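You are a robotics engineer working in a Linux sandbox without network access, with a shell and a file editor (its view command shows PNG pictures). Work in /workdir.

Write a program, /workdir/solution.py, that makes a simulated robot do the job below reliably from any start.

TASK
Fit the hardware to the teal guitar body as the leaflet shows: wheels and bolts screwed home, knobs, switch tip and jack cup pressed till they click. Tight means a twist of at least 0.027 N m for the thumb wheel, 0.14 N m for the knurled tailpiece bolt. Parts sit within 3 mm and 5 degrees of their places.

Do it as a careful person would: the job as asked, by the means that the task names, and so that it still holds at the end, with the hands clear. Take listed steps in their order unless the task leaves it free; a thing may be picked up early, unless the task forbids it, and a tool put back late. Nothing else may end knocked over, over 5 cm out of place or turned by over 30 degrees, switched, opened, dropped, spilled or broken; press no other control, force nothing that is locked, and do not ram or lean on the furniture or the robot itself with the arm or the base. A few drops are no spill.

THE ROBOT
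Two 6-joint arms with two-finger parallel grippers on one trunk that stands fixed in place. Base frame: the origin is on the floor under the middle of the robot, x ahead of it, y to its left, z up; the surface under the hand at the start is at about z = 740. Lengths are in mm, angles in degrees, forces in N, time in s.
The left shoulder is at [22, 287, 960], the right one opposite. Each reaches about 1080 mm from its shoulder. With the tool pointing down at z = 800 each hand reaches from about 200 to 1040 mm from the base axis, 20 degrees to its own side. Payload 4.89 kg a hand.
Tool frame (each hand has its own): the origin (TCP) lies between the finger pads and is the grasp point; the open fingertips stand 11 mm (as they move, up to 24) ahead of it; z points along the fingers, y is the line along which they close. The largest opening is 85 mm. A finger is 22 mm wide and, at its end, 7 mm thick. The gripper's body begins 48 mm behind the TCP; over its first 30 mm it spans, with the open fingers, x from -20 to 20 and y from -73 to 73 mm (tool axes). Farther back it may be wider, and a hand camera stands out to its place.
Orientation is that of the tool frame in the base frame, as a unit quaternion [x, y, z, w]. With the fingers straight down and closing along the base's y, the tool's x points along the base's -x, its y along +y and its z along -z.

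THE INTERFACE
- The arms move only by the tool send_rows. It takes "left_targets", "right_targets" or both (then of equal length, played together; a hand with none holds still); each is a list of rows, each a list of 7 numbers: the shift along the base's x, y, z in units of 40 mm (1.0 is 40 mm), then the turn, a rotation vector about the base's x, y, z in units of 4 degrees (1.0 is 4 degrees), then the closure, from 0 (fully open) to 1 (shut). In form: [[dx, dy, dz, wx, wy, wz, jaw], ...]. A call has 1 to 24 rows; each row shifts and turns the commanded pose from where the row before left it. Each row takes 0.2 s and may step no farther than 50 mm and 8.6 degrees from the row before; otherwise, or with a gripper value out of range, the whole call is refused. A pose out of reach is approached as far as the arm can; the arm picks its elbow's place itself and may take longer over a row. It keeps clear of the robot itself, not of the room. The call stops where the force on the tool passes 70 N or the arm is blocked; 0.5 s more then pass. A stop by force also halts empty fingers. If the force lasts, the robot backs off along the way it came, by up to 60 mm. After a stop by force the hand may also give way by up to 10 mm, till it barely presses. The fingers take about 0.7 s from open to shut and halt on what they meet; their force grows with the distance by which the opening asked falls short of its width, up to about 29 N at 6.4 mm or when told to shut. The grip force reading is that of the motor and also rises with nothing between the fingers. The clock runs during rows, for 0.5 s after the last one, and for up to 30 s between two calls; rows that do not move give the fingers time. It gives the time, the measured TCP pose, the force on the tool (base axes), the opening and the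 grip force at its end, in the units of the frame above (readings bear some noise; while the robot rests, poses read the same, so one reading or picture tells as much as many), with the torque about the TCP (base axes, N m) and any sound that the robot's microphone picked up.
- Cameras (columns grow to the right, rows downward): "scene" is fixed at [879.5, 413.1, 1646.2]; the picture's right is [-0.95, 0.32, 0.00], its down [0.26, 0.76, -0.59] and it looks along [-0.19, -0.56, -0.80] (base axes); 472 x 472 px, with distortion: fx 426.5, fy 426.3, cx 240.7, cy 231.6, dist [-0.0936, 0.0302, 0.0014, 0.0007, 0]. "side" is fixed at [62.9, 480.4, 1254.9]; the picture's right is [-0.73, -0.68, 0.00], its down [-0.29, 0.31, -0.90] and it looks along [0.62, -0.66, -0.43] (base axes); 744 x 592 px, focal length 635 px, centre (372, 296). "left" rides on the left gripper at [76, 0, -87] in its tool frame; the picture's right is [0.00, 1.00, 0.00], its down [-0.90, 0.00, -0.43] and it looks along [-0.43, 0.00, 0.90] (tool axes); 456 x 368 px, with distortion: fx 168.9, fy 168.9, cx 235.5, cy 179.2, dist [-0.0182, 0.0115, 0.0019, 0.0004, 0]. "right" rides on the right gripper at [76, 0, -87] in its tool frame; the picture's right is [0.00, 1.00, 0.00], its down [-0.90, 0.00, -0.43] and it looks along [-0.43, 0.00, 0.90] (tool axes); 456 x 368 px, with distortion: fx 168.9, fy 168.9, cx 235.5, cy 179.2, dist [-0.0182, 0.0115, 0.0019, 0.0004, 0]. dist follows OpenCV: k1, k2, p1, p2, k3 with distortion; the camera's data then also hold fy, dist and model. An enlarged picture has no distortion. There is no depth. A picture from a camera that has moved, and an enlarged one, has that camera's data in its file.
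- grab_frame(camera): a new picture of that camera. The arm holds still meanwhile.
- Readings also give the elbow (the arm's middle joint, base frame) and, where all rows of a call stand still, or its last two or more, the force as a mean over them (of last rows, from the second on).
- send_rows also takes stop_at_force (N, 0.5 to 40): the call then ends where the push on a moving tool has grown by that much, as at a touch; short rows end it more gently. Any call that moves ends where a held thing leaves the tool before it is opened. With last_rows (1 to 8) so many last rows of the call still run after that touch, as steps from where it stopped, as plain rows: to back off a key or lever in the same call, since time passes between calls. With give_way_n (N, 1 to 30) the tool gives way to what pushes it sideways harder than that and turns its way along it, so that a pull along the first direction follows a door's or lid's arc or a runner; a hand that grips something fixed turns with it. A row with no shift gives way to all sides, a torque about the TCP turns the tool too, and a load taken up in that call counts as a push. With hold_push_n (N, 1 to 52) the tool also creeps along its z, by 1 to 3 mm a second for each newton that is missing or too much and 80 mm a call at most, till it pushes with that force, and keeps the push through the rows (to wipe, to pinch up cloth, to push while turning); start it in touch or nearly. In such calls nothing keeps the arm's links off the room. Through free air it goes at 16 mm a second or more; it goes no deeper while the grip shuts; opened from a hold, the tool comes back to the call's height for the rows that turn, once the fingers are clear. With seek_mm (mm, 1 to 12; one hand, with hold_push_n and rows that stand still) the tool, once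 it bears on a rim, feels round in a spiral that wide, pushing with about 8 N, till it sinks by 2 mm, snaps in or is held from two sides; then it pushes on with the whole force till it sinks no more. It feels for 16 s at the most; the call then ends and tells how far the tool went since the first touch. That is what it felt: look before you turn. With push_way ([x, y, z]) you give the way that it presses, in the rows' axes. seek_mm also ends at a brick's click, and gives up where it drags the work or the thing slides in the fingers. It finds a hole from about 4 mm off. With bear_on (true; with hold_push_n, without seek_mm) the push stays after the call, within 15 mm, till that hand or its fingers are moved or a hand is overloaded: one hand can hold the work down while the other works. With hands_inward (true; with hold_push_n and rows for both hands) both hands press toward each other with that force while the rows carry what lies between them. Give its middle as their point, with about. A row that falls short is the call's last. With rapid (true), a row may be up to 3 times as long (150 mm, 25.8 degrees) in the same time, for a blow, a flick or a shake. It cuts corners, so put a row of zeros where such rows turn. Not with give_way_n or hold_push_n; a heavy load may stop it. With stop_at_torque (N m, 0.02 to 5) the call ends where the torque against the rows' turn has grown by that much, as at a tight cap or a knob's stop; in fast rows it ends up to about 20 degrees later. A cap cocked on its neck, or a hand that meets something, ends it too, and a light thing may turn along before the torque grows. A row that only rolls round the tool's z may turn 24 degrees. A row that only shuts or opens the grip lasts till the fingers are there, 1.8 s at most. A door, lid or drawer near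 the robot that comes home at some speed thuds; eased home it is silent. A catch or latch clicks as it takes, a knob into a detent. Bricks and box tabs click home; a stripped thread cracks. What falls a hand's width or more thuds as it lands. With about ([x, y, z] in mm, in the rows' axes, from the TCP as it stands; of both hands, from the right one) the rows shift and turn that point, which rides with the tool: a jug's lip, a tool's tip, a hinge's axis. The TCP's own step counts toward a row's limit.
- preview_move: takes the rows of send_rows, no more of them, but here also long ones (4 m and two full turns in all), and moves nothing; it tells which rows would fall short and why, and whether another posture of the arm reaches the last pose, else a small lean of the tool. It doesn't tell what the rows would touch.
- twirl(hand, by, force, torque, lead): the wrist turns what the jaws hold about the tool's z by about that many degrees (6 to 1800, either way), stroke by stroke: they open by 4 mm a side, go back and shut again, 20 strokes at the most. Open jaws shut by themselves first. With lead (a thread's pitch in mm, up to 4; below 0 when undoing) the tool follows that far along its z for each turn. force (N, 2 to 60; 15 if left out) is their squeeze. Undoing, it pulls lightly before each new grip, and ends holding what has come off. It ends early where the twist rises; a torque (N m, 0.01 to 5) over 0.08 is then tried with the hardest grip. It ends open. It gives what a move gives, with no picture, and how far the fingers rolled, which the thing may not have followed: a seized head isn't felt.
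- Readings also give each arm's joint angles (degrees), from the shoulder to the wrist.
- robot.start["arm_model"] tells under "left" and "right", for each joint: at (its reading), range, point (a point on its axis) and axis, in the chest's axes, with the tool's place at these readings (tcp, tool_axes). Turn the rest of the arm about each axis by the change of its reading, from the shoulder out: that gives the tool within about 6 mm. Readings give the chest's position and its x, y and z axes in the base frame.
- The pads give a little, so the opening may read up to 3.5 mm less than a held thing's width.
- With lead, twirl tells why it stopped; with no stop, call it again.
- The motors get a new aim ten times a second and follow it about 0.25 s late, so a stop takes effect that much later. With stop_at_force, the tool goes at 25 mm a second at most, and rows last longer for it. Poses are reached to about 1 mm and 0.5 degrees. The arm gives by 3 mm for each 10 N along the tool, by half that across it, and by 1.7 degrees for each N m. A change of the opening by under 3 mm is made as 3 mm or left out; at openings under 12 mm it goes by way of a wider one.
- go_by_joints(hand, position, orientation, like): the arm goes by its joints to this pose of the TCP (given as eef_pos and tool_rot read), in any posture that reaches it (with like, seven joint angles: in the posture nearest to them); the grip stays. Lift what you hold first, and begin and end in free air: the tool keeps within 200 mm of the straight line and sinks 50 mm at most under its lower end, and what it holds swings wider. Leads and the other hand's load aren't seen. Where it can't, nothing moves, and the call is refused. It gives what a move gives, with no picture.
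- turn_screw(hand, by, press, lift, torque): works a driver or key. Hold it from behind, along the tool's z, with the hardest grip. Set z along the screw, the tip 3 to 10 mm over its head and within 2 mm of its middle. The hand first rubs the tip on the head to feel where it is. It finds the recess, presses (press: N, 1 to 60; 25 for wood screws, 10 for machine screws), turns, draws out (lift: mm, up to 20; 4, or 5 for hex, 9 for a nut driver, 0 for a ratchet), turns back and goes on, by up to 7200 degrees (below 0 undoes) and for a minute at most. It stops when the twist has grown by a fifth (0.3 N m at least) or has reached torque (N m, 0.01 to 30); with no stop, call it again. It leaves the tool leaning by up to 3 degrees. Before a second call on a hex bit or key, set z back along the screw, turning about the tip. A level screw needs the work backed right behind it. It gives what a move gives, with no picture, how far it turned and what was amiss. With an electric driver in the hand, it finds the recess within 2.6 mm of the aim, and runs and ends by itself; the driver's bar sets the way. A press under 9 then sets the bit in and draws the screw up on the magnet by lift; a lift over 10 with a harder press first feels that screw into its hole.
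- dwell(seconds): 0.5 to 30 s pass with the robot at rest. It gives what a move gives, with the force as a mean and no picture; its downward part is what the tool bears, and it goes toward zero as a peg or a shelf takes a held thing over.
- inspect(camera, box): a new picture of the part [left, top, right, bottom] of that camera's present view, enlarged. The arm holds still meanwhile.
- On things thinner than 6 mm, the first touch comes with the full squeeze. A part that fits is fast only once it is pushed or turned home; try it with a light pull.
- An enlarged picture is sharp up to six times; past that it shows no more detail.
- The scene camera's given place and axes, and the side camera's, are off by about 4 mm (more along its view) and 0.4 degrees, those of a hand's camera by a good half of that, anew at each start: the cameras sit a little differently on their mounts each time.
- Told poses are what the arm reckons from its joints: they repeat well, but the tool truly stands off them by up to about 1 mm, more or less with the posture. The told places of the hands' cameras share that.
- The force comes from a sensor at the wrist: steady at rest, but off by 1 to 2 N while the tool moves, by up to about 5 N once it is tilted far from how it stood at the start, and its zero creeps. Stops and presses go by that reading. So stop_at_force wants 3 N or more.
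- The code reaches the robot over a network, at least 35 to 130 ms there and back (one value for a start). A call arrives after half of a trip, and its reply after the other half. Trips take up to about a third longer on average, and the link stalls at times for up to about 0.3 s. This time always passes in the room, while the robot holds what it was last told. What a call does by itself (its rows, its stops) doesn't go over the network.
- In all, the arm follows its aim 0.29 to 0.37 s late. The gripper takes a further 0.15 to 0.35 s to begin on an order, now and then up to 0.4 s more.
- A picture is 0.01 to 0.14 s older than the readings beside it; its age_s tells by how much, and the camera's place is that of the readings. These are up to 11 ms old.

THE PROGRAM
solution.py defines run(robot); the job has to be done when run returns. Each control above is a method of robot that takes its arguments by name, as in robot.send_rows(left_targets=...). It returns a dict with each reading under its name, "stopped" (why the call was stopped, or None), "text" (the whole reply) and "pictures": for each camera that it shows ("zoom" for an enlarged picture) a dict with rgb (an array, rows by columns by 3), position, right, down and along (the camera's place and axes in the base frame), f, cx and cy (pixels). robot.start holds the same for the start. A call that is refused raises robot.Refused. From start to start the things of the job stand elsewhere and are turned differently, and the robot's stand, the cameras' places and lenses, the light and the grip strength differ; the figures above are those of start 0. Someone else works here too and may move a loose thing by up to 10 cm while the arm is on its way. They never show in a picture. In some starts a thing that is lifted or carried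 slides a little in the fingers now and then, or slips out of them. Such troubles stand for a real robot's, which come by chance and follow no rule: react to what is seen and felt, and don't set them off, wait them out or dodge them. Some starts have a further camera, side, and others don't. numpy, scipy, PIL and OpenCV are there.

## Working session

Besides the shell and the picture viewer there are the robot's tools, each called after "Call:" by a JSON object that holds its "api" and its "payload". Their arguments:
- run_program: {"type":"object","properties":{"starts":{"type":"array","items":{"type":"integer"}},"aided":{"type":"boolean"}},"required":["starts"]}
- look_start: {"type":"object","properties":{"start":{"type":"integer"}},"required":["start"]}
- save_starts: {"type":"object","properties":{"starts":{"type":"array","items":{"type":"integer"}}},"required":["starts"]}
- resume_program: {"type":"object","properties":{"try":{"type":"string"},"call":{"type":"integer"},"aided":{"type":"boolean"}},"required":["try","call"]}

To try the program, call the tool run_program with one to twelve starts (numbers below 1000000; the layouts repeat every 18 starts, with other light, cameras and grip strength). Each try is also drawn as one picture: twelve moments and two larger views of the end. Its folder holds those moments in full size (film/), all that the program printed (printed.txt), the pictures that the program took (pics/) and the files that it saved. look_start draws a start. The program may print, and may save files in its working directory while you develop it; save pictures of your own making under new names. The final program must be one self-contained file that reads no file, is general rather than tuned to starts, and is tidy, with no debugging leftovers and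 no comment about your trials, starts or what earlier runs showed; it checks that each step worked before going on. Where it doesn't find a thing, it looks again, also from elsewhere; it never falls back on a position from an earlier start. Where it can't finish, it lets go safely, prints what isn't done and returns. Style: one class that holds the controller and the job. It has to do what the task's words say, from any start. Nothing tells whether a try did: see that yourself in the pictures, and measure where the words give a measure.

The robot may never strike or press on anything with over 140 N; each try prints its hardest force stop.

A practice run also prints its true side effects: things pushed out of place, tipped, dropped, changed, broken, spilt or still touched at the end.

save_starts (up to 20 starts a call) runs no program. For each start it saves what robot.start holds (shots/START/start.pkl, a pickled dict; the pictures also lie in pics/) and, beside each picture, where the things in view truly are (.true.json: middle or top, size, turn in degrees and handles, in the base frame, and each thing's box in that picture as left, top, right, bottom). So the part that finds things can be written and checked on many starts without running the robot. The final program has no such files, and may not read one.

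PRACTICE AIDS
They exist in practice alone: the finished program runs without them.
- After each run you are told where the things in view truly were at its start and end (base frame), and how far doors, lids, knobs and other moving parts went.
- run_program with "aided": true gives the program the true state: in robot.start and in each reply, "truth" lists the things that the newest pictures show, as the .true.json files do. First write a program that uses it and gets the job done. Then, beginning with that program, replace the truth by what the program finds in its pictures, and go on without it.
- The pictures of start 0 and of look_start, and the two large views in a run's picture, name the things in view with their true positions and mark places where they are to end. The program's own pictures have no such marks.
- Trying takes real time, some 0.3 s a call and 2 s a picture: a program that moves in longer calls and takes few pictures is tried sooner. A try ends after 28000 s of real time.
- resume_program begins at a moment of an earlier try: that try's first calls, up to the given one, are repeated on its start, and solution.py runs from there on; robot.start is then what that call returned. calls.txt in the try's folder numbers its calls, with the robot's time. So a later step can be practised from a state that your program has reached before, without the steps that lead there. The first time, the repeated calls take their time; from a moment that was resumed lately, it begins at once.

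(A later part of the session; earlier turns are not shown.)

```bash
cd /workdir; cat src/10_geometry.py src/20_shapes.py src/25_models.py
```

```text
"""Fits the hardware to the teal guitar body in the leaflet's order.

Lengths are mm and angles degrees. A pose is a 4 x 4 matrix in the base frame.
"""
import itertools
from contextlib import suppress
from functools import lru_cache
from types import SimpleNamespace

import cv2
import numpy as np
from scipy.optimize import least_squares
from scipy.spatial import ConvexHull
from scipy.spatial.transform import Rotation

UP = np.array([0.0, 0.0, 1.0])
inv = np.linalg.inv
norm = np.linalg.norm


# ---------------------------------------------------------------- geometry

def frame(place=(0, 0, 0), turn=(0, 0, 0)):
    """Pose from a place and a rotation vector."""
    pose = np.eye(4)
    pose[:3, :3] = cv2.Rodrigues(np.radians(np.asarray(turn, float)))[0]
    pose[:3, 3] = place
    return pose


def upright(place, yaw=0.0):
    return frame(place, (0, 0, yaw))


def tool_pose(place, yaw=0.0, tilt=0.0):
    """Fingers down, closing level; a positive tilt lifts the hand's camera."""
    return upright(place, yaw) @ frame(turn=(0, 180 + tilt, 0))


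def tool_angles(pose):
    """Yaw, tilt and sideways lean of a tool pose."""
    return Rotation.from_matrix(pose[:3, :3] @ np.diag([-1.0, 1.0, -1.0])).as_euler("ZYX", degrees=True)


def shifted(pose, shift):
    return frame(shift) @ pose


def raised(pose, height):
    return shifted(pose, UP * height)


def swivelled(pose, point, yaw):
    """The pose turned about the upright through one of its points."""
    pivot = apply(pose, point)
    return upright(pivot, yaw) @ shifted(pose, -pivot)


def apply(pose, points):
    return np.asarray(points, float) @ pose[:3, :3].T + pose[:3, 3]


def turn_between(start, end):
    """Rotation vector, in base axes, that takes one pose's axes to another's."""
    return Rotation.from_matrix(end[:3, :3] @ start[:3, :3].T).as_rotvec(degrees=True)


def heading(vector):
    return np.degrees(np.arctan2(vector[1], vector[0]))


def lean(pose):
    return np.degrees(np.arccos(np.clip(pose[2, 2], -1, 1)))


def wrap(angle, period=360):
    return (angle + period / 2) % period - period / 2


def unit(vectors):
    return vectors / np.maximum(norm(vectors, axis=-1, keepdims=True), 1e-9)


def arm_chain(model, angles):
    """Tool pose, joint points and joint axes, in the chest's axes, at these joint angles."""
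    moved, points, axes = np.eye(4), [], []
    for point, axis, change in zip(model["point"], model["axis"], np.subtract(angles, model["at"])):
        points.append(apply(moved, point))
        axes.append(moved[:3, :3] @ axis)
        moved = moved @ frame(point, np.multiply(axis, change)) @ frame(np.negative(point))
    tool = frame(model["tcp"])
    tool[:3, :3] = np.transpose(model["tool_axes"])
    return moved @ tool, np.array(points), np.array(axes)


def arm_solve(model, target):
    """Joint angles and joint points for a tool pose in the chest's axes, or None."""
    angles = np.array(model["at"], float)
    low, high = np.transpose(model["range"])
    for _ in range(40):
        tool, points, axes = arm_chain(model, angles)
        error = np.r_[target[:3, 3] - tool[:3, 3], np.radians(turn_between(tool, target)) * 200]
        if norm(error) < 0.5:
            return angles, points
        jacobian = np.c_[np.cross(axes, tool[:3, 3] - points), axes * 200].T
        step = np.degrees(np.linalg.solve(jacobian.T @ jacobian + 30 * np.eye(len(angles)), jacobian.T @ error))
        angles = np.clip(angles + step * min(1, 30 / abs(step).max()), low, high)
    return None


def middle_of(model, pose):
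    return apply(pose, UP * model.height / 2)


def gripped(part, tool):
    """Pose of a part in the tool's frame once the fingers have squared and centred it."""
    pose = inv(tool) @ part.pose
    if not part.model.long:
        pose = pose @ upright((0, 0, 0), heading(pose[1]) - 90)
    across = max((side * pose[:3, k] for k in (1, 2) for side in (-1, 1)), key=lambda axis: axis[1])
    turn = unit(np.cross(across, (0, 1, 0))) * np.degrees(np.arccos(min(across[1], 1)))
    middle = middle_of(part.model, pose)
    return frame(middle * (1, 0, 1), turn) @ shifted(pose, -middle)


# ---------------------------------------------------------------- shapes

def outline(core, radius, spacing):
    """Points round a convex core (point, line or polygon) grown by a radius: (core points, normals)."""
    core = np.asarray(core, float)
    sides = np.roll(core, -1, axis=0) - core
    facing = np.arctan2(-sides[:, 0], sides[:, 1])
    bases, angles = [], []
    for k, corner in enumerate(core):
        sweep = (facing[k] - facing[k - 1]) % (2 * np.pi) or 2 * np.pi
        count = max(int(sweep * radius / spacing), int(sweep * 2.6)) if radius else 0
        angles += list(facing[k - 1] + sweep * (np.arange(count) + 0.5) / max(count, 1))
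        bases += [corner] * count
        count = int(norm(sides[k]) / spacing)
        angles += [facing[k]] * count
        bases += [corner + sides[k] * (i + 0.5) / count for i in range(count)]
    return np.array(bases), np.c_[np.cos(angles), np.sin(angles)]


def ring(core, radius, height, spacing):
    """Points and tangents of a level outline."""
    bases, normals = outline(core, radius, spacing)
    level = np.zeros(len(bases))
    return np.c_[bases + radius * normals, level + height], np.c_[-normals[:, 1], normals[:, 0], level]


def dot(x=0.0, y=0.0):
    return [(x, y)]


def box(half_x, half_y, x=0.0, y=0.0):
    return [(x + half_x, y + half_y), (x - half_x, y + half_y), (x - half_x, y - half_y), (x + half_x, y - half_y)]


def bar(half_length):
    return [(half_length, 0), (-half_length, 0)]


def hexagon(across, x=0.0, y=0.0):
    return [(x + across / 3 ** 0.5 * np.cos(a), y + across / 3 ** 0.5 * np.sin(a)) for a in np.arange(6) * np.pi / 3]


def hull(core, profile):
    """Half spaces of a convex solid."""
    around = np.exp(1j * np.arange(24) * np.pi / 12)
    points = [(x + r * a.real, y + r * a.imag, z) for x, y in core for r, z, *_ in profile for a in around]
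    return np.unique(ConvexHull(points).equations.round(4), axis=0)


def shape(solids, marks=(), spacing=0.7):
    """A thing's model.

    solids: (core, profile), a profile being (radius, height, is a crease) from the bottom up;
    marks: (core, radius, height) of holes and spots on its level faces.
    A ring that is no crease shows only where one of the two faces that meet in it is turned away.
    """
    rings = [(*ring(core, r, z, spacing), np.array([[0, 1], [0, -1]])) for core, r, z in marks]
    for core, profile in solids:
        faces = [(0, -1)] + [(z1 - z0, r0 - r1) for (r0, z0, _), (r1, z1, _) in zip(profile, profile[1:])] + [(0, 1)]
        for k, (r, z, crease) in enumerate(profile):
            rings.append((*ring(core, r, z, spacing), np.array([[0, 1], [0, -1]] if crease else faces[k:k + 2])))
    points, tangents = (np.vstack([entry[k] for entry in rings]) for k in (0, 1))
    slopes = np.concatenate([np.broadcast_to(faces, (len(found), 2, 2)) for found, _, faces in rings])
    normals = slopes[..., :1] * np.cross(tangents, UP)[:, None] + slopes[..., 1:] * UP
    return SimpleNamespace(solids=solids, spacing=spacing, hulls=[hull(*solid) for solid in solids],
                           points=points, tangents=tangents, normals=normals)


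def hidden(points, eye, planes, slack):
    """Which points a convex solid, shrunk by slack, hides from the eye."""
    at_point = points @ planes[:, :3].T + planes[:, 3] + slack
    change = eye @ planes[:, :3].T + planes[:, 3] + slack - at_point
    crossing = -at_point / np.where(abs(change) < 1e-9, 1e-9, change)
    enter = np.where(change <= -1e-9, crossing, 0).max(axis=1)
    leave = np.where(change > -1e-9, crossing, 1).min(axis=1)
    return enter < leave


def visible_edges(model, eye):
    """Points and tangents of the model's edges and contours as seen from the eye (its own frame)."""
    shows = np.einsum("nfk,nk->nf", model.normals, eye - model.points).prod(axis=1) < 0
    points, tangents = [model.points[shows]], [model.tangents[shows]]
    for core, profile in model.solids:
        for (r0, z0, _), (r1, z1, _) in zip(profile, profile[1:]):
            count = int(np.hypot(r1 - r0, z1 - z0) / model.spacing)
            if count < 2:
                continue
            for corner in np.asarray(core, float):
                to_eye = eye[:2] - corner
                cosine = (r0 + (r1 - r0) / (z1 - z0) * (eye[2] - z0)) / max(norm(to_eye), 1e-6)
                for side in (-1, 1) if abs(cosine) < 1 else ():
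                    angle = np.arctan2(to_eye[1], to_eye[0]) + side * np.arccos(cosine)
                    normal = np.array([np.cos(angle), np.sin(angle)])
                    if corner @ normal >= max(np.dot(core, normal)) - 1e-6:
                        low, high = np.r_[corner + r0 * normal, z0], np.r_[corner + r1 * normal, z1]
                        points.append(low + np.outer((np.arange(count) + 0.5) / count, high - low))
                        tangents.append(np.tile(unit(high - low), (count, 1)))
    points, tangents = np.vstack(points), np.vstack(tangents)
    seen = np.ones(len(points), bool)
    for planes in model.hulls:
        seen &= ~hidden(points, eye, planes, 0.05)
    return points[seen], tangents[seen]


def placed(planes, pose):
    """Half spaces of a solid that stands at this pose."""
    normals = planes[:, :3] @ pose[:3, :3].T
    return np.c_[normals, planes[:, 3] - normals @ pose[:3, 3]]


def hardware(name, count, solids, marks=(), spacing=0.7, **facts):
    model = shape(solids, marks, spacing)
    vars(model).update(name=name, count=count, long=False, rests=(0,), pitch=0, clicks=False, push=0, clear=0.45, slack=4,
                       height=model.points[:, 2].max(), radius=norm(model.points[:, :2], axis=1).max())
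    model.steepest = 63 if facts.get("long") else 56
    vars(model).update(facts)
    return model


def fingertip(opening):
    """How far the fingertips stand ahead of the TCP."""
    return np.interp(opening, (9, 25, 42, 64, 85), (24, 23.4, 21.7, 17.5, 10.5))


def grid(*axes):
    return np.stack(np.meshgrid(*axes), axis=-1).reshape(-1, len(axes))


@lru_cache(maxsize=256)
def hand_points(width, opening):
    """Points of a hand whose fingers close from an opening to a width, in the tool frame."""
    tip = fingertip(width)
    half = np.vstack([
        grid(np.linspace(-11, 11, 9), np.linspace(width / 2 + 0.5, opening / 2 + 7, 5), tip - np.r_[0, 4, 9, 16, 25]),
        grid((-18, 0, 18), opening / 2 + np.r_[0, 8, 16], [tip - 33]),
        grid((-14, 0, 14), opening / 2 + np.r_[24, 34], [tip - 45]),
        grid((-25, 0, 25), (0, 25, 50), [-46]),
        grid((-14, 0, 14), (62, 71), [-59]),
        grid((-70, -40, 45), (0, 40), (-72, -140, -210)),
        grid((60, 85, 110), (0, 20), (-70, -100, -130))])
    return np.vstack([half, half * (1, -1, 1)])


def finger_hulls(opening):
    """Half spaces of the two fingers and the palm, in the tool frame."""
    tip = fingertip(opening)
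    pads = [hull(box(11, 3.7, 0, side * (opening / 2 + 3.7)), [(0.1, tip - 38), (0.1, tip)]) for side in (-1, 1)]
    links = [hull(box(18, 12, 0, side * (opening / 2 + 13)), [(0.1, -60), (0.1, tip - 36)]) for side in (-1, 1)]
    return pads + links + [hull(box(20, 73), [(0.1, -80), (0.1, -48)])]


def assembly(things, marks=(), spacing=1.5):
    """One model of several upright things, each given as (place, model)."""
    return shape([(np.add(core, at[:2]), [(radius, height + at[2], crease) for radius, height, crease in profile])
                  for at, model in things for core, profile in model.solids], marks, spacing)


# ---------------------------------------------------------------- the job

TABLE = 740.0

# rests: the tilts at which a loose part can lie, the likeliest first. The fingers close on its width
# between one of the floors and the height hold. Over its site, its foot is first guided at the height
# entry, is let go at the height release, after a push if it has one, and ends at the height seat.
# clear: how well a picture must bear out its edges.
PICKUP = hardware("pickup", 2, [(box(38.5, 13.5), [(0.5, 0, 0), (3, 1, 0), (4, 3.5, 0), (4, 24.5, 0), (3, 27, 0), (0.5, 28, 0)])],
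                  [(dot(x), 2.6, 28.2) for x in np.arange(-25, 26, 10)], 1.5, long=True,
                  rests=(0, 90, 180), width=35, floors=[4, 15], hold=25, entry=0, release=-11.5, seat=-17, clear=0.7)
WHEEL = hardware("thumb wheel", 2, [(dot(), [(9.9, 0, 1), (9.9, 4.5, 0), (9.5, 5, 1)])], [(dot(), 2.3, 5)],
                 width=20, floors=[0.8], hold=4.5, entry=21, release=7, seat=3.4, pitch=0.7, twist=0.027)
BRIDGE = hardware("bridge", 1, [(bar(37.5), [(6.5, 0, 1), (6.5, 9.3, 1)]), (box(30, 2), [(0.3, 9.3, 0), (0.3, 13, 1)])],
                  [(dot(x), 2.5, 9.3) for x in (-37, 37)], 1.0, long=True,
                  rests=(0, 90, 140), width=13, floors=[1.5], hold=9, entry=21, release=8.5, seat=8.4)
TAILPIECE = hardware("tailpiece", 1, [(bar(42), [(9, 0, 1), (9, 13, 1)])], [(dot(x), 4.5, 13) for x in (-41, 41)], 1.0,
                     long=True, rests=(0, 90), width=18, floors=[2], hold=12, entry=0, release=0, seat=0, slack=2.5)
BOLT = hardware("tailpiece bolt", 2,
                [(dot(), [(3.95, 0, 1), (3.95, 22.8, 0)]), (dot(), [(9.95, 22.8, 1), (9.95, 30, 0), (9.2, 31, 1)])],
                rests=(75, 180), width=20, floors=[23.8], hold=30, entry=13, release=-1, seat=-9.7, pitch=1.25, twist=0.14)
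ORANGE_KNOB, BLACK_KNOB = (
    hardware(colour + " knob", 2, [(dot(), [(12.5, 0, 1), (12.5, 1.5, 0)]), (dot(), [(11.8, 1.5, 0), (11.4, 14.5, 0), (10.5, 16, 1)])],
             [(dot(), 3.1, 0)], rests=(0, 94, 180), width=23.5, floors=[4], hold=14, entry=14, release=8.5, seat=3.5, clicks=True)
    for colour in ("orange", "black"))
RING = hardware("switch ring", 1, [(dot(), [(17.5, 0, 1), (17.5, 2, 1)])], [(dot(), 6.3, 2)],
                width=35, floors=[-2, 0.3], hold=2, entry=7, release=4.5, seat=0)
TIP = hardware("switch tip", 1, [(dot(), [(4.85, 0, 1), (6, 10.5, 0), (6, 15.8, 1), (3.9, 18, 0)])], [(dot(), 1.9, 0)], 0.5,
               rests=(84, 0), width=12, floors=[7], hold=14, entry=22, release=16.5, seat=10.5, clicks=True, push=20)
CUP = hardware("jack cup", 1, [(dot(), [(9.15, 0, 1), (9.15, 15, 0)]), (dot(), [(14, 15, 1), (14, 17.4, 0), (13.45, 18, 1)])],
               [(dot(), 3.2, 22)], rests=(72, 180, 0), width=28, floors=[13], hold=17.5, entry=0, release=-10, seat=-15, clicks=True)
HARDWARE = [PICKUP, WHEEL, BRIDGE, TAILPIECE, BOLT, ORANGE_KNOB, BLACK_KNOB, RING, TIP, CUP]

# The body's frame lies on its top face, midway between the tailpiece holes; the neck is toward -y.
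BODY_HEIGHT = 45
BODY_OUTLINE = [(116, -320), (99, -322), (54, -294), (29, -297), (29, -218), (-29, -218), (-29, -297), (-36, -297), (-50, -269),
                (-117, -267), (-131, -235), (-110, -129), (-121, -98), (-156, -39), (-165, 10), (-150, 68), (-103, 105), (-25, 126),
                (62, 121), (119, 97), (148, 69), (164, 15), (149, -54), (122, -103), (114, -140), (143, -239), (144, -267)]
MAT_OUTLINE, MAT_HEIGHT = box(170, 230, 0, -100), 3
BODY_MIDDLE = (0, -98, 0)
CAVITIES, POSTS, HOLES = [(0, -88), (0, -184)], [(-37, -46), (37, -46)], [(-41, 0), (41, 0)]
ORANGE_POTS, BLACK_POTS = [(-98, -66), (-125, -21)], [(-85, 12), (-112, 57)]
SWITCH, JACK = (83, -246), (-45, 82)
BODY_FACES = [(box(42, 17, *at), -17) for at in CAVITIES] + [(BODY_OUTLINE, 0), (box(29, 39.5, 0, -257.5), -16)]
SPARE_PLACES = [(45, 62), (10, 72), (100, -10), (105, 45), (-20, -135), (-85, -215)]
LEDGES = [upright((*np.add(start, end) / 2, 0), heading(np.subtract(end, start)) + 90) @ frame((-12, 0, 0))
          for start, end in zip(BODY_OUTLINE, BODY_OUTLINE[1:]) if norm(np.subtract(end, start)) > 55]
BODY_MARKS = [(box(38.65, 13.65, *at), 4.35, 0) for at in CAVITIES] + [(dot(*at), 4.3, 0) for at in HOLES] + [(dot(*JACK), 9.5, 0)]

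CAVITY = shape([], [(box(38.65, 13.65), 4.35, 0)], 1.0)
POST = shape([(dot(), [(2, 0, 1), (2, 20.1, 0), (1.1, 21, 1)])], spacing=0.4)
POST_PAIR = assembly([((x, 0, z), model) for x in (-37, 37) for model, z in ((POST, 0), (WHEEL, WHEEL.seat))], spacing=0.6)
HOLE_PAIR = shape([], [(dot(*at), 4.3, 0) for at in HOLES], 0.5)
TAILPIECE_HOLE = shape([], [(dot(), 4.5, 13)], 0.5)
POT = shape([(hexagon(12), [(0, 0, 0), (0, 3, 1)]), (dot(), [(3, 3, 0), (3, 13.2, 1), (2.2, 14, 1)])], spacing=0.4)
LEVER = shape([(dot(), [(6, 0, 1), (6, 6.15, 0), (5.15, 7, 1)]), (dot(), [(1.75, 7, 0), (1.75, 21.5, 0), (1.25, 22, 1)])],
              spacing=0.4)
JACK_HOLE = shape([], [(dot(), 9.5, 0)])
STUDS = [((*at, 0), model) for model, places in ((POST, POSTS), (POT, ORANGE_POTS + BLACK_POTS), (LEVER, [SWITCH])) for at in places]

# The leaflet's steps: the part, its place on the body and the feature that is seen there.
STEPS = [(model, at, feature) for model, places, feature in (
    (PICKUP, CAVITIES, CAVITY), (WHEEL, POSTS, POST), (BRIDGE, [(0, -46)], POST_PAIR), (TAILPIECE, [(0, 0)], HOLE_PAIR),
    (BOLT, HOLES, TAILPIECE_HOLE), (ORANGE_KNOB, ORANGE_POTS, POT), (BLACK_KNOB, BLACK_POTS, POT),
    (RING, [SWITCH], LEVER), (TIP, [SWITCH], LEVER), (CUP, [JACK], JACK_HOLE)) for at in places]

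# The tray's frame lies in the middle of its top face.
TRAY_HEIGHT, TRAY_OUTLINE = 16, box(108, 50)
TRAY = shape([(TRAY_OUTLINE, [(0, -TRAY_HEIGHT, 1), (0, 0, 1)])], spacing=2)
PEGS = shape([(dot(*at), [(radius, 0, 1), (radius, height, 1)]) for at, radius, height in
              [((-80.5, 0), 8, 8), ((-80.5, 0), 6, 15), ((22.5, 25), 2, 10)]
              + [((-32.5, y), radius, height) for y in (-25, 25) for radius, height in ((5, 8), (2, 16))]])
TRAY_SEATS = ([(RING, frame((-80.5, 0, 8))), (TIP, frame((22.5, 25, 0))), (CUP, frame((22.5, -25, -8)))]
              + [(model, frame((x, y, z))) for model, x, z in ((WHEEL, -32.5, 8), (BOLT, 82.5, -13)) for y in (-25, 25)])
LEANING_WHEELS = [[upright((-32.5, y, 0), yaw) @ frame((12, 0, 4.5), (0, 26, 0)) for yaw in range(0, 360, 20)] for y in (-25, 25)]

# The leaflet, with a margin; its frame lies in the middle of its foot, with x pointing to its back.
LEAFLET = shape([(box(100 - x / 2, 220, 92 + x / 2), [(0, 0, 1), (0, 1.73 * x + 25, 1)]) for x in range(0, 150, 10)], spacing=20)

# Where to look for the parts, in the body's frame: the first round, then farther afield.
LOOKOUTS = [(-120, -370), (190, -370), (30, 220), (-150, 180), (200, 180)]
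MORE_LOOKOUTS = [(-130, -100), (150, -100), (-100, 450), (200, 450), (40, -420)]
```

```bash
cd /workdir; cat src/28_maps.py src/30_vision.py src/35_finding.py
```

```text
# ---------------------------------------------------------------- height maps

MAP_CORNER, MAP_SIZE = np.array([-200, -1200]), (2400, 1700)


def cells(points):
    return np.clip(np.round(np.asarray(points)[..., :2] - MAP_CORNER), 0, np.subtract(MAP_SIZE[::-1], 1)).astype(np.int32)


def tops(pose, model):
    """For each solid of a thing, the corners of a level face that covers it from above."""
    clouds = [apply(pose, np.vstack([ring(core, r + 1, z, model.spacing + 2)[0] for r, z, _ in profile]))
              for core, profile in model.solids]
    return [np.maximum(points[ConvexHull(points[:, :2]).vertices], (-np.inf, -np.inf, points[:, 2].max())) for points in clouds]


def height_map(faces, things):
    """Heights in cells of 1 mm of level faces, of which the first lie uppermost, and of things, each given as (pose, model)."""
    heights = np.full(MAP_SIZE, TABLE, np.float32)
    for corners in faces[::-1] + sorted((top for thing in things for top in tops(*thing)), key=lambda top: top[0, 2]):
        cv2.fillPoly(heights, [cells(corners)], float(corners[0, 2]))
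    return heights


def ground(terrain, points):
    at = cells(points)
    return terrain[at[..., 1], at[..., 0]]


def clearance(terrain, points):
    """How far the points keep over the terrain; below zero, they sink into it."""
    return (points[:, 2] - ground(terrain, points)).min()


def grown(terrain, margin):
    """The terrain with its rises widened by a margin, or narrowed by one below zero."""
    return (cv2.dilate if margin > 0 else cv2.erode)(terrain, np.ones((2 * abs(margin) + 1,) * 2))


# ---------------------------------------------------------------- vision

COLOUR_WEIGHT = np.array([1.0, 1.5, 1.5])
EDGE_NOISE, EDGE_CLEAR = 0.5, 2.0


def camera_pose(picture):
    pose = frame(picture["position"])
    pose[:3, :3] = Rotation.from_matrix(np.transpose([picture[axis] for axis in ("right", "down", "along")])).as_matrix()
    return pose


def make_view(picture, pose, screens=(), terrain=None):
    """A picture with its camera, and what hides things in it: the half spaces of solids, and a height map."""
    rgb, focal, centre = picture["rgb"], picture["f"], np.array([picture["cx"], picture["cy"]])
    if picture.get("dist") is not None:
        rgb = cv2.undistort(rgb, np.array([[focal, 0, centre[0]], [0, focal, centre[1]], [0, 0, 1]]), np.array(picture["dist"]))
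    lab = cv2.GaussianBlur(cv2.cvtColor(rgb.astype(np.float32) / 255, cv2.COLOR_RGB2Lab), (0, 0), 1.0)
    return SimpleNamespace(rgb=rgb, lab=lab, pose=pose, focal=focal, centre=centre, screens=list(screens),
                           terrain=terrain, size=np.array(rgb.shape[1::-1]), slopes=None)


def project(view, points):
    local = (np.asarray(points, float) - view.pose[:3, 3]) @ view.pose[:3, :3]
    return local[..., :2] / np.maximum(local[..., 2:], 1.0) * view.focal + view.centre


def on_plane(view, pixels, height):
    """Where the rays of these pixels meet a level plane."""
    flat = (np.asarray(pixels, float) - view.centre) / view.focal
    rays = np.concatenate([flat, np.ones(flat.shape[:-1] + (1,))], axis=-1) @ view.pose[:3, :3].T
    return view.pose[:3, 3] + rays * (height - view.pose[2, 3]) / rays[..., 2:]


def sample(image, pixels):
    return cv2.remap(image, pixels.astype(np.float32), None, cv2.INTER_LINEAR, borderMode=cv2.BORDER_REPLICATE)


def in_sight(view, points):
    pixels = project(view, points)
    seen = np.all((pixels > 3) & (pixels < view.size - 4), axis=-1)
    for planes in view.screens:
        seen &= ~hidden(points, view.pose[:3, 3], planes, -0.6)
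    if view.terrain is not None:
        rays = points + unit(view.pose[:3, 3] - points) * np.arange(2, 70, 3)[:, None, None]
        seen &= (rays[..., 2] > ground(view.terrain, rays) - 0.5).all(axis=0)
    return seen


def edges_in_view(view, model, pose):
    """The model's edge points that the view shows, with their pixels and their normals there."""
    local, tangents = visible_edges(model, apply(inv(pose), view.pose[:3, 3]))
    seen = in_sight(view, apply(pose, local))
    local, tangents = local[seen], tangents[seen]
    pixels = project(view, apply(pose, local))
    along = unit(project(view, apply(pose, local + 0.01 * tangents)) - pixels)
    return local, pixels, np.c_[along[:, 1], -along[:, 0]]


def match_edges(view, pixels, normals, reach):
    """For each edge point, the offset (px) along its normal to the picture's edge, and how clear that is."""
    steps = np.arange(-reach - 1, reach + 1.01, 0.5)
    line = pixels[:, None] + normals[:, None] * steps[None, :, None]
    along = normals[:, None, ::-1] * (-1.5, 1.5)
    before, middle, after = (sample(view.lab, line + k * along) for k in (-1, 0, 1))
    profile = (before + middle + after) / 3
    slope = norm((profile[:, 2:] - profile[:, :-2]) * COLOUR_WEIGHT, axis=2)
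    askew = norm((after - before) * COLOUR_WEIGHT, axis=2)[:, 2:-2] / 3
    left, peak, right, steps = slope[:, :-2], slope[:, 1:-1], slope[:, 2:], steps[2:-2]
    excess = np.maximum(peak - askew - EDGE_NOISE, 0)
    clarity = np.where((peak >= left) & (peak > right), excess / (excess + EDGE_CLEAR), 0)
    best = np.arange(len(pixels)), np.argmax(clarity * np.exp(-0.7 * (steps / reach) ** 2), axis=1)
    bend = np.minimum(left[best] - 2 * peak[best] + right[best], -1e-6)
    return steps[best[1]] + np.clip(0.25 * (left[best] - right[best]) / bend, -0.5, 0.5), clarity[best]


def traced(view, model, pose):
    """The model's edge points, the pixels where they show, and the normals there, weighted by clarity."""
    points, pixels, normals = edges_in_view(view, model, pose)
    offsets, clarity = match_edges(view, pixels, normals, 2)
    return points, pixels + normals * offsets[:, None], normals * clarity[:, None]


def edge_scores(views, model, pose):
    """How well the pictures bear out each of the model's edge points at this pose, from 0 to 1."""
    scores = []
    for view in views:
        _, pixels, normals = edges_in_view(view, model, pose)
        if len(pixels):
            offsets, clarity = match_edges(view, pixels, normals, 2)
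            scores += list(np.minimum(clarity * 1.5, 1) * np.exp(-0.5 * (offsets / 1.3) ** 2))
    return np.array(scores)


def support(views, model, pose):
    scores = edge_scores(views, model, pose)
    return scores.sum() / max(len(scores), 15)


def all_round(views, model, pose):
    """The support of the model's edges in the direction where it is weakest; a mere straight line has none."""
    ways, least = np.exp(1j * np.arange(12) * np.pi / 12), []
    for view in views:
        weights = (edges_in_view(view, model, pose)[2] @ [ways.real, ways.imag]) ** 4
        least.append((edge_scores([view], model, pose) @ weights / np.maximum(weights.sum(axis=0), 3)).min())
    return np.mean(least)


def refine(views, model, pose, spread, reaches=(6, 4, 3, 2, 2)):
    """Fits the model's edges to the pictures'. spread: the pose's play in level axes through its middle."""
    axes = upright(apply(pose, model.points.mean(axis=0)), heading(pose[:3, 1]) - 90)
    start, change = inv(axes) @ pose, np.zeros(6)
    free = np.flatnonzero(spread)
    prior = np.diag(1 / np.asarray(spread, float)[free] ** 2)
    for reach in reaches:
        rows, offsets, clarity = [], [], []
        for view in views:
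            local, pixels, normals = edges_in_view(view, model, pose)
            if len(local):
                nudged = [axes @ frame(*(change + 0.01 * np.eye(6)[k]).reshape(2, 3)) @ start for k in free]
                rows.append(np.transpose([((project(view, apply(other, local)) - pixels) * normals).sum(axis=1) * 100
                                          for other in nudged]))
                for collected, found in zip((offsets, clarity), match_edges(view, pixels, normals, reach)):
                    collected.append(found)
        if not rows:
            break
        rows, offsets, clarity = np.vstack(rows), np.concatenate(offsets), np.concatenate(clarity)
        step = np.zeros(len(free))
        for _ in range(5):
            weights = 0.3 * clarity / (1 + ((offsets - rows @ step) / (0.35 * reach)) ** 2) ** 2
            step = np.linalg.solve(rows.T * weights @ rows + prior, rows.T * weights @ offsets - prior @ change[free])
        change[free] += step
        pose = axes @ frame(*change.reshape(2, 3)) @ start
    return pose


def edge_maps(view):
    """Clarity of the picture's edges for each of twelve directions."""
    if view.slopes is None:
        across, down = (cv2.Sobel(view.lab, cv2.CV_32F, *order, scale=1 / 8) * COLOUR_WEIGHT.astype(np.float32)
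                        for order in ((1, 0), (0, 1)))
        slopes = [norm(across * np.float32(np.cos(a)) + down * np.float32(np.sin(a)), axis=2)
                  for a in np.arange(12) * np.pi / 12]
        excess = [np.maximum(slopes[k] - 1.5 * slopes[k - 6] - EDGE_NOISE, 0) for k in range(12)]
        view.slopes = np.array([cv2.dilate(e / (e + EDGE_CLEAR), np.ones((2, 2))) for e in excess])
    return view.slopes


def scan(view, model, poses, radius, keep=4, each=4):
    """The most promising of these poses when slid by up to radius in their level plane."""
    maps, found = edge_maps(view), []
    for pose in poses:
        _, pixels, normals = edges_in_view(view, model, pose)
        if len(pixels) < 15:
            continue
        thin = slice(None, None, len(pixels) // 160 + 1)
        bins = np.round(np.arctan2(normals[thin, 1], normals[thin, 0]) * 12 / np.pi).astype(int) % 12
        middle = project(view, pose[:3, 3])
        span = int(radius * view.focal / norm(pose[:3, 3] - view.pose[:3, 3])) + 1
        score = np.zeros((2 * span + 1, 2 * span + 1), np.float32)
        for k, (u, v) in zip(bins, np.round(pixels[thin]).astype(int)):
            top, left = max(span - v, 0), max(span - u, 0)
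            patch = maps[k, max(v - span, 0):v + span + 1, max(u - span, 0):u + span + 1]
            score[top:top + patch.shape[0], left:left + patch.shape[1]] += patch
        for _ in range(min(keep, each)):
            v, u = np.unravel_index(score.argmax(), score.shape)
            place = on_plane(view, middle + (u - span, v - span), pose[2, 3])
            found.append((score[v, u] / len(bins), shifted(pose, place - pose[:3, 3])))
            cv2.circle(score, (int(u), int(v)), 4, 0, -1)
    return [pose for _, pose in sorted(found, key=lambda pair: -pair[0])[:keep]]


def locate(views, model, poses, radius, spread, keep=4):
    """Best fit near the given poses, as (pose, support)."""
    fits = [refine(views, model, pose, spread) for pose in scan(views[0], model, poses, radius, keep)]
    return max(((pose, support(views, model, pose)) for pose in fits), key=lambda fit: fit[1], default=(poses[0], 0.0))


# ---------------------------------------------------------------- finding things

CELL = 4
FREE_PLAY = (3, 3, 2, 6, 6, 6)


def teal(lab):
    return (lab[..., 1] < -9) & (abs(lab[..., 2]) < -1.2 * lab[..., 1])


def plan_view(view, image, height):
    """The image laid out on the map at a height, in cells of CELL mm; zero where the view shows nothing."""
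    places = grid(*(MAP_CORNER[k] + np.arange(0, MAP_SIZE[1 - k], CELL) for k in (0, 1)), [height])
    shows = in_sight(view, places)
    columns = MAP_SIZE[1] // CELL
    return sample(image.astype(np.float32), project(view, places).reshape(-1, columns, 2)) * shows.reshape(-1, columns)


def match_patches(plan, patches, height, yaws):
    """Pose and score at which weighted outlines, given as (corners, weight), best cover a plan view."""
    half = int(max(norm(corners, axis=1).max() for corners, _ in patches) / CELL) + 1
    fits = []
    for yaw in yaws:
        pattern = np.zeros((2 * half + 1, 2 * half + 1), np.float32)
        for corners, weight in patches:
            corners = np.dot(corners, upright((0, 0, 0), yaw)[:2, :2].T) / CELL + half
            cv2.fillPoly(pattern, [np.round(corners * 16).astype(np.int32)], weight, shift=4)
        _, score, _, at = cv2.minMaxLoc(cv2.filter2D(plan, -1, pattern / abs(pattern).sum(), borderType=cv2.BORDER_CONSTANT))
        fits.append((upright((*(MAP_CORNER + np.multiply(at, CELL)), height), yaw), score))
    return max(fits, key=lambda fit: fit[1])


def rough_body(view):
    """Pose of the body from its colour and outline, and how well they match."""
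    corners = np.array(BODY_OUTLINE, float)
    middle = corners.mean(axis=0)
    plan = plan_view(view, teal(view.lab) * 2 - 1, TABLE + BODY_HEIGHT)
    pose, score = match_patches(plan, [((corners - middle) * 1.2, -1), (corners - middle, 1)], TABLE + BODY_HEIGHT, range(0, 360, 4))
    return pose @ frame((*-middle, 0)), score


def mosaic(views, point, half, cell=0.6):
    """Joins pictures taken from one place into a view straight down on a square round a point."""
    pose = frame(views[0].pose[:3, 3], (180, 0, 0))
    local, size = apply(inv(pose), point), int(2 * half / cell)
    picture = {"f": local[2] / cell, "cx": size / 2 - local[0] / cell, "cy": size / 2 - local[1] / cell,
               "rgb": np.zeros((size, size, 3), np.uint8)}
    places = on_plane(make_view(picture, pose), grid(np.arange(size), np.arange(size)), point[2]).reshape(size, size, 3)
    total, weights = 0, 0
    for view in views:
        pixels = project(view, places)
        weight = np.clip(np.minimum(pixels, view.size - 1 - pixels).min(axis=-1, keepdims=True), 0.01, 30)
        total, weights = total + weight * sample(view.rgb, pixels), weights + weight
    picture["rgb"] = np.round(total / weights).astype(np.uint8)
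    return make_view(picture, pose, views[0].screens)


def woodness(yellow):
    """From 1 where a picture's yellowness is the table's to -1 where it is grey or white."""
    return np.clip(5 * (yellow / np.percentile(yellow, 87) - 0.57), -1, 1)


def find_leaflet(view, beyond):
    """Pose of the leaflet, which stands beyond some x, and how well it matches."""
    paper = -woodness(view.lab[..., 2] / (view.lab[..., 0] + 16))
    paper[(paper > 0) & (view.lab[..., 0] < 0.7 * np.percentile(view.lab[..., 0], 70))] = 0
    patches = [(box(12, 208, 13), 1), (box(12, 210, -13), -1)]
    patches += [(box(12, 18, 13, side * y), weight) for side in (-1, 1) for y, weight in ((192, 3), (236, -3))]
    plan = plan_view(view, paper, TABLE)
    plan[:, :int((beyond - MAP_CORNER[0]) / CELL)] = 0
    return match_patches(plan, patches, TABLE, range(-40, 41, 2))


def find_table_end(view, middle):
    """The y at which the table ends to the right of a point, and how clear that edge is."""
    column, row = ((middle[:2] - MAP_CORNER) / CELL).astype(int)
    profile = plan_view(view, woodness(view.lab[..., 2]), TABLE)[:row, column - 35:column + 45].mean(axis=1)
    steps = np.convolve(profile, np.repeat([0.1, -0.1], 5), "valid")
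    return MAP_CORNER[1] + CELL * (steps.argmax() + 4.5), steps.max()


def tones(view):
    """Yellowness and lightness of each pixel, as shares of the wood's."""
    tone = view.lab[..., 2] / (view.lab[..., 0] + 16)
    wood = tone > min(0.2, np.percentile(tone, 98))
    return tone / np.median(tone[wood]), view.lab[..., 0] / np.median(view.lab[..., 0][wood])


def silhouette(view, model, pose):
    mask = np.zeros(view.size[::-1], np.uint8)
    for core, profile in model.solids:
        points = apply(pose, np.vstack([ring(core, radius, height, 3)[0] for radius, height, _ in profile]))
        cv2.fillConvexPoly(mask, cv2.convexHull(np.round(project(view, points)).astype(np.int32)), 1)
    return mask


def stencil(mask):
    """Weights that compare a silhouette with a band round it."""
    band = cv2.dilate(mask, np.ones((13, 13))) - cv2.dilate(mask, np.ones((3, 3)))
    return (mask / max(mask.sum(), 1) - band / max(band.sum(), 1)).astype(np.float32)


def resting(model, tilt, yaw, slope=0):
    """Pose of a part that touches a level face, with its middle over the origin. A long part tilts about its length."""
    turn = (tilt, 0, 0) if model.long else (0, tilt, 0)
    pose = upright((0, 0, 0), yaw) @ frame(turn=(0, slope, 0)) @ frame(turn=turn) @ frame(-UP * model.height / 2)
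    return raised(pose, -apply(pose, model.points)[:, 2].min())


def attitudes(model, yaw):
    """Poses that cover the ways in which a fallen part can lie; a long one lies along about this yaw."""
    if model.long:
        return [resting(model, tilt, yaw + turn, slope) for tilt in range(0, 360, 18) for slope in range(-45, 46, 15) for turn in (-6, 0, 6)]
    tilts = {*model.rests, *range(0, 181 if len(model.rests) > 1 else 91, 15)}
    return [resting(model, tilt, yaw) for tilt in sorted(tilts) for yaw in (range(0, 360, 20) if tilt % 180 else [0])]


def settled(terrain, model, pose):
    """The pose, raised or lowered till the part touches the terrain."""
    return raised(pose, -clearance(terrain, apply(pose, model.points)))


def blobs(view, likeness, model, tilt, count):
    """Pixels and yaws at which a resting part's silhouette best covers the pixels that are like it, with their scores."""
    below = frame((*view.pose[:2, 3], TABLE))
    half = int(view.focal * (max(model.radius, model.height) + 10) / (view.pose[2, 3] - TABLE))
    patch = SimpleNamespace(**{**vars(view), "centre": np.array([half, half]), "size": np.array([2 * half + 1] * 2)})
    yaws = range(0, 180, 10) if model.long or tilt % 180 else [0]
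    scores = np.array([cv2.filter2D(likeness, -1, stencil(silhouette(patch, model, below @ resting(model, tilt, yaw))))
                       for yaw in yaws])
    best, found = scores.max(axis=0), []
    while len(found) < count and best.max() > 0.3:
        row, column = np.unravel_index(best.argmax(), best.shape)
        found.append(((column, row), yaws[scores[:, row, column].argmax()], best.max()))
        cv2.circle(best, (int(column), int(row)), half // 2, 0, -1)
    return found


def colour_fits(view, model, mask):
    """Whether what a mask covers is orange just if the part is. The bridge, with its brass saddles, may be either."""
    hues = (tones(view)[0] + view.lab[..., 1] / 5)[cv2.erode(mask, np.ones((3, 3))) > 0]
    return len(hues) > 0 and (model is BRIDGE or (np.percentile(hues, 85) > 2.5) == (model is ORANGE_KNOB))


def overlap(one, other):
    """Whether the middle of either part lies within the other."""
    return any((planes @ inv(a.pose) @ b.pose @ (0, 0, b.model.height / 2, 1)).max() < 4
               for a, b in ((one, other), (other, one)) for planes in a.model.hulls)


def play(model, pose):
    """How far a loose part's pose is left free in a fit."""
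    if min(abs(lean(pose) - tilt) for tilt in (0, *model.rests)) > 0.01:
        return FREE_PLAY
    return 3, 3, 0.7, 0, 0, 5 * (model.long or 1 < lean(pose) < 179)


def is_gone(view, model, pose):
    """Whether a view that should show a thing does not."""
    return in_sight(view, apply(pose, model.points)).all() and locate([view], model, [pose], 4, (3, 3, 1, 0, 0, 2), 2)[1] < 0.3


def fit_rests(views, model, pose):
    """For each way in which a part can rest near a pose, the pose that fits the views best."""
    terrain, spot = grown(views[0].terrain, -5), middle_of(model, pose)
    for tilt in model.rests:
        yaws = range(0, 360, 20) if tilt % 180 else [0]
        if model.long:
            yaws = [heading(pose[:3, 0]) + end + turn for end in (0, 180) for turn in (-6, -3, 0, 3, 6)]
        poses = [settled(terrain, model, shifted(resting(model, tilt, yaw), spot)) for yaw in yaws]
        yield locate(views, model, poses, 12, play(model, poses[0]))[0]


def likeliest(views, model, poses):
    """Of the poses in which a part neither sinks in nor floats, the one with the most edges that show, and its support.

    A part is likelier to rest than to lean, above all where there is nothing to lean on.
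    """
    low, high = (grown(views[0].terrain, margin) for margin in (-5, 3))

    def evidence(pose):
        points = apply(pose, model.points)
        if clearance(low, points) < -3 or clearance(high, points) > 6:
            return -np.inf
        level = ground(high, points).max() - ground(low, points).min() < 1
        odds = 1 if play(model, pose) != FREE_PLAY else 0.6 if level else 0.87
        return (edge_scores(views, model, pose) - 0.3).sum() * (odds + 0.05 * (lean(pose) < 45))

    best = max(poses, key=evidence)
    return best, support(views, model, best) * (evidence(best) > 0)


def fit_fallen(top, views, model, poses):
    """Pose and support of a part in close views, given poses that fit the view from above at some height."""
    low, high = (grown(views[0].terrain, margin) for margin in (-5, 3))
    rays = [(middle_of(model, pose) - top.pose[:3, 3]) / (middle_of(model, pose) - top.pose[:3, 3])[2] for pose in poses]
    free = [shifted(pose, ray * height) for pose, ray in zip(poses, rays) for height in range(-48, 49, 3)]
    free = [pose for pose in free if clearance(low, points := apply(pose, model.points)) > -4 and clearance(high, points) < 4]
    fits = [refine([top, *views], model, pose, FREE_PLAY) for view in views for pose in scan(view, model, free, 3, 6, 1)]
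    fits += [pose @ frame(UP * model.height, (180, 0, 0)) for pose in fits]
    fits = [refine(views, model, pose, FREE_PLAY, (4, 3, 2, 2)) for pose in fits]
    best = likeliest(views, model, fits + poses[:1])[0]
    return likeliest(views, model, [best, *fit_rests(views, model, best)])
```

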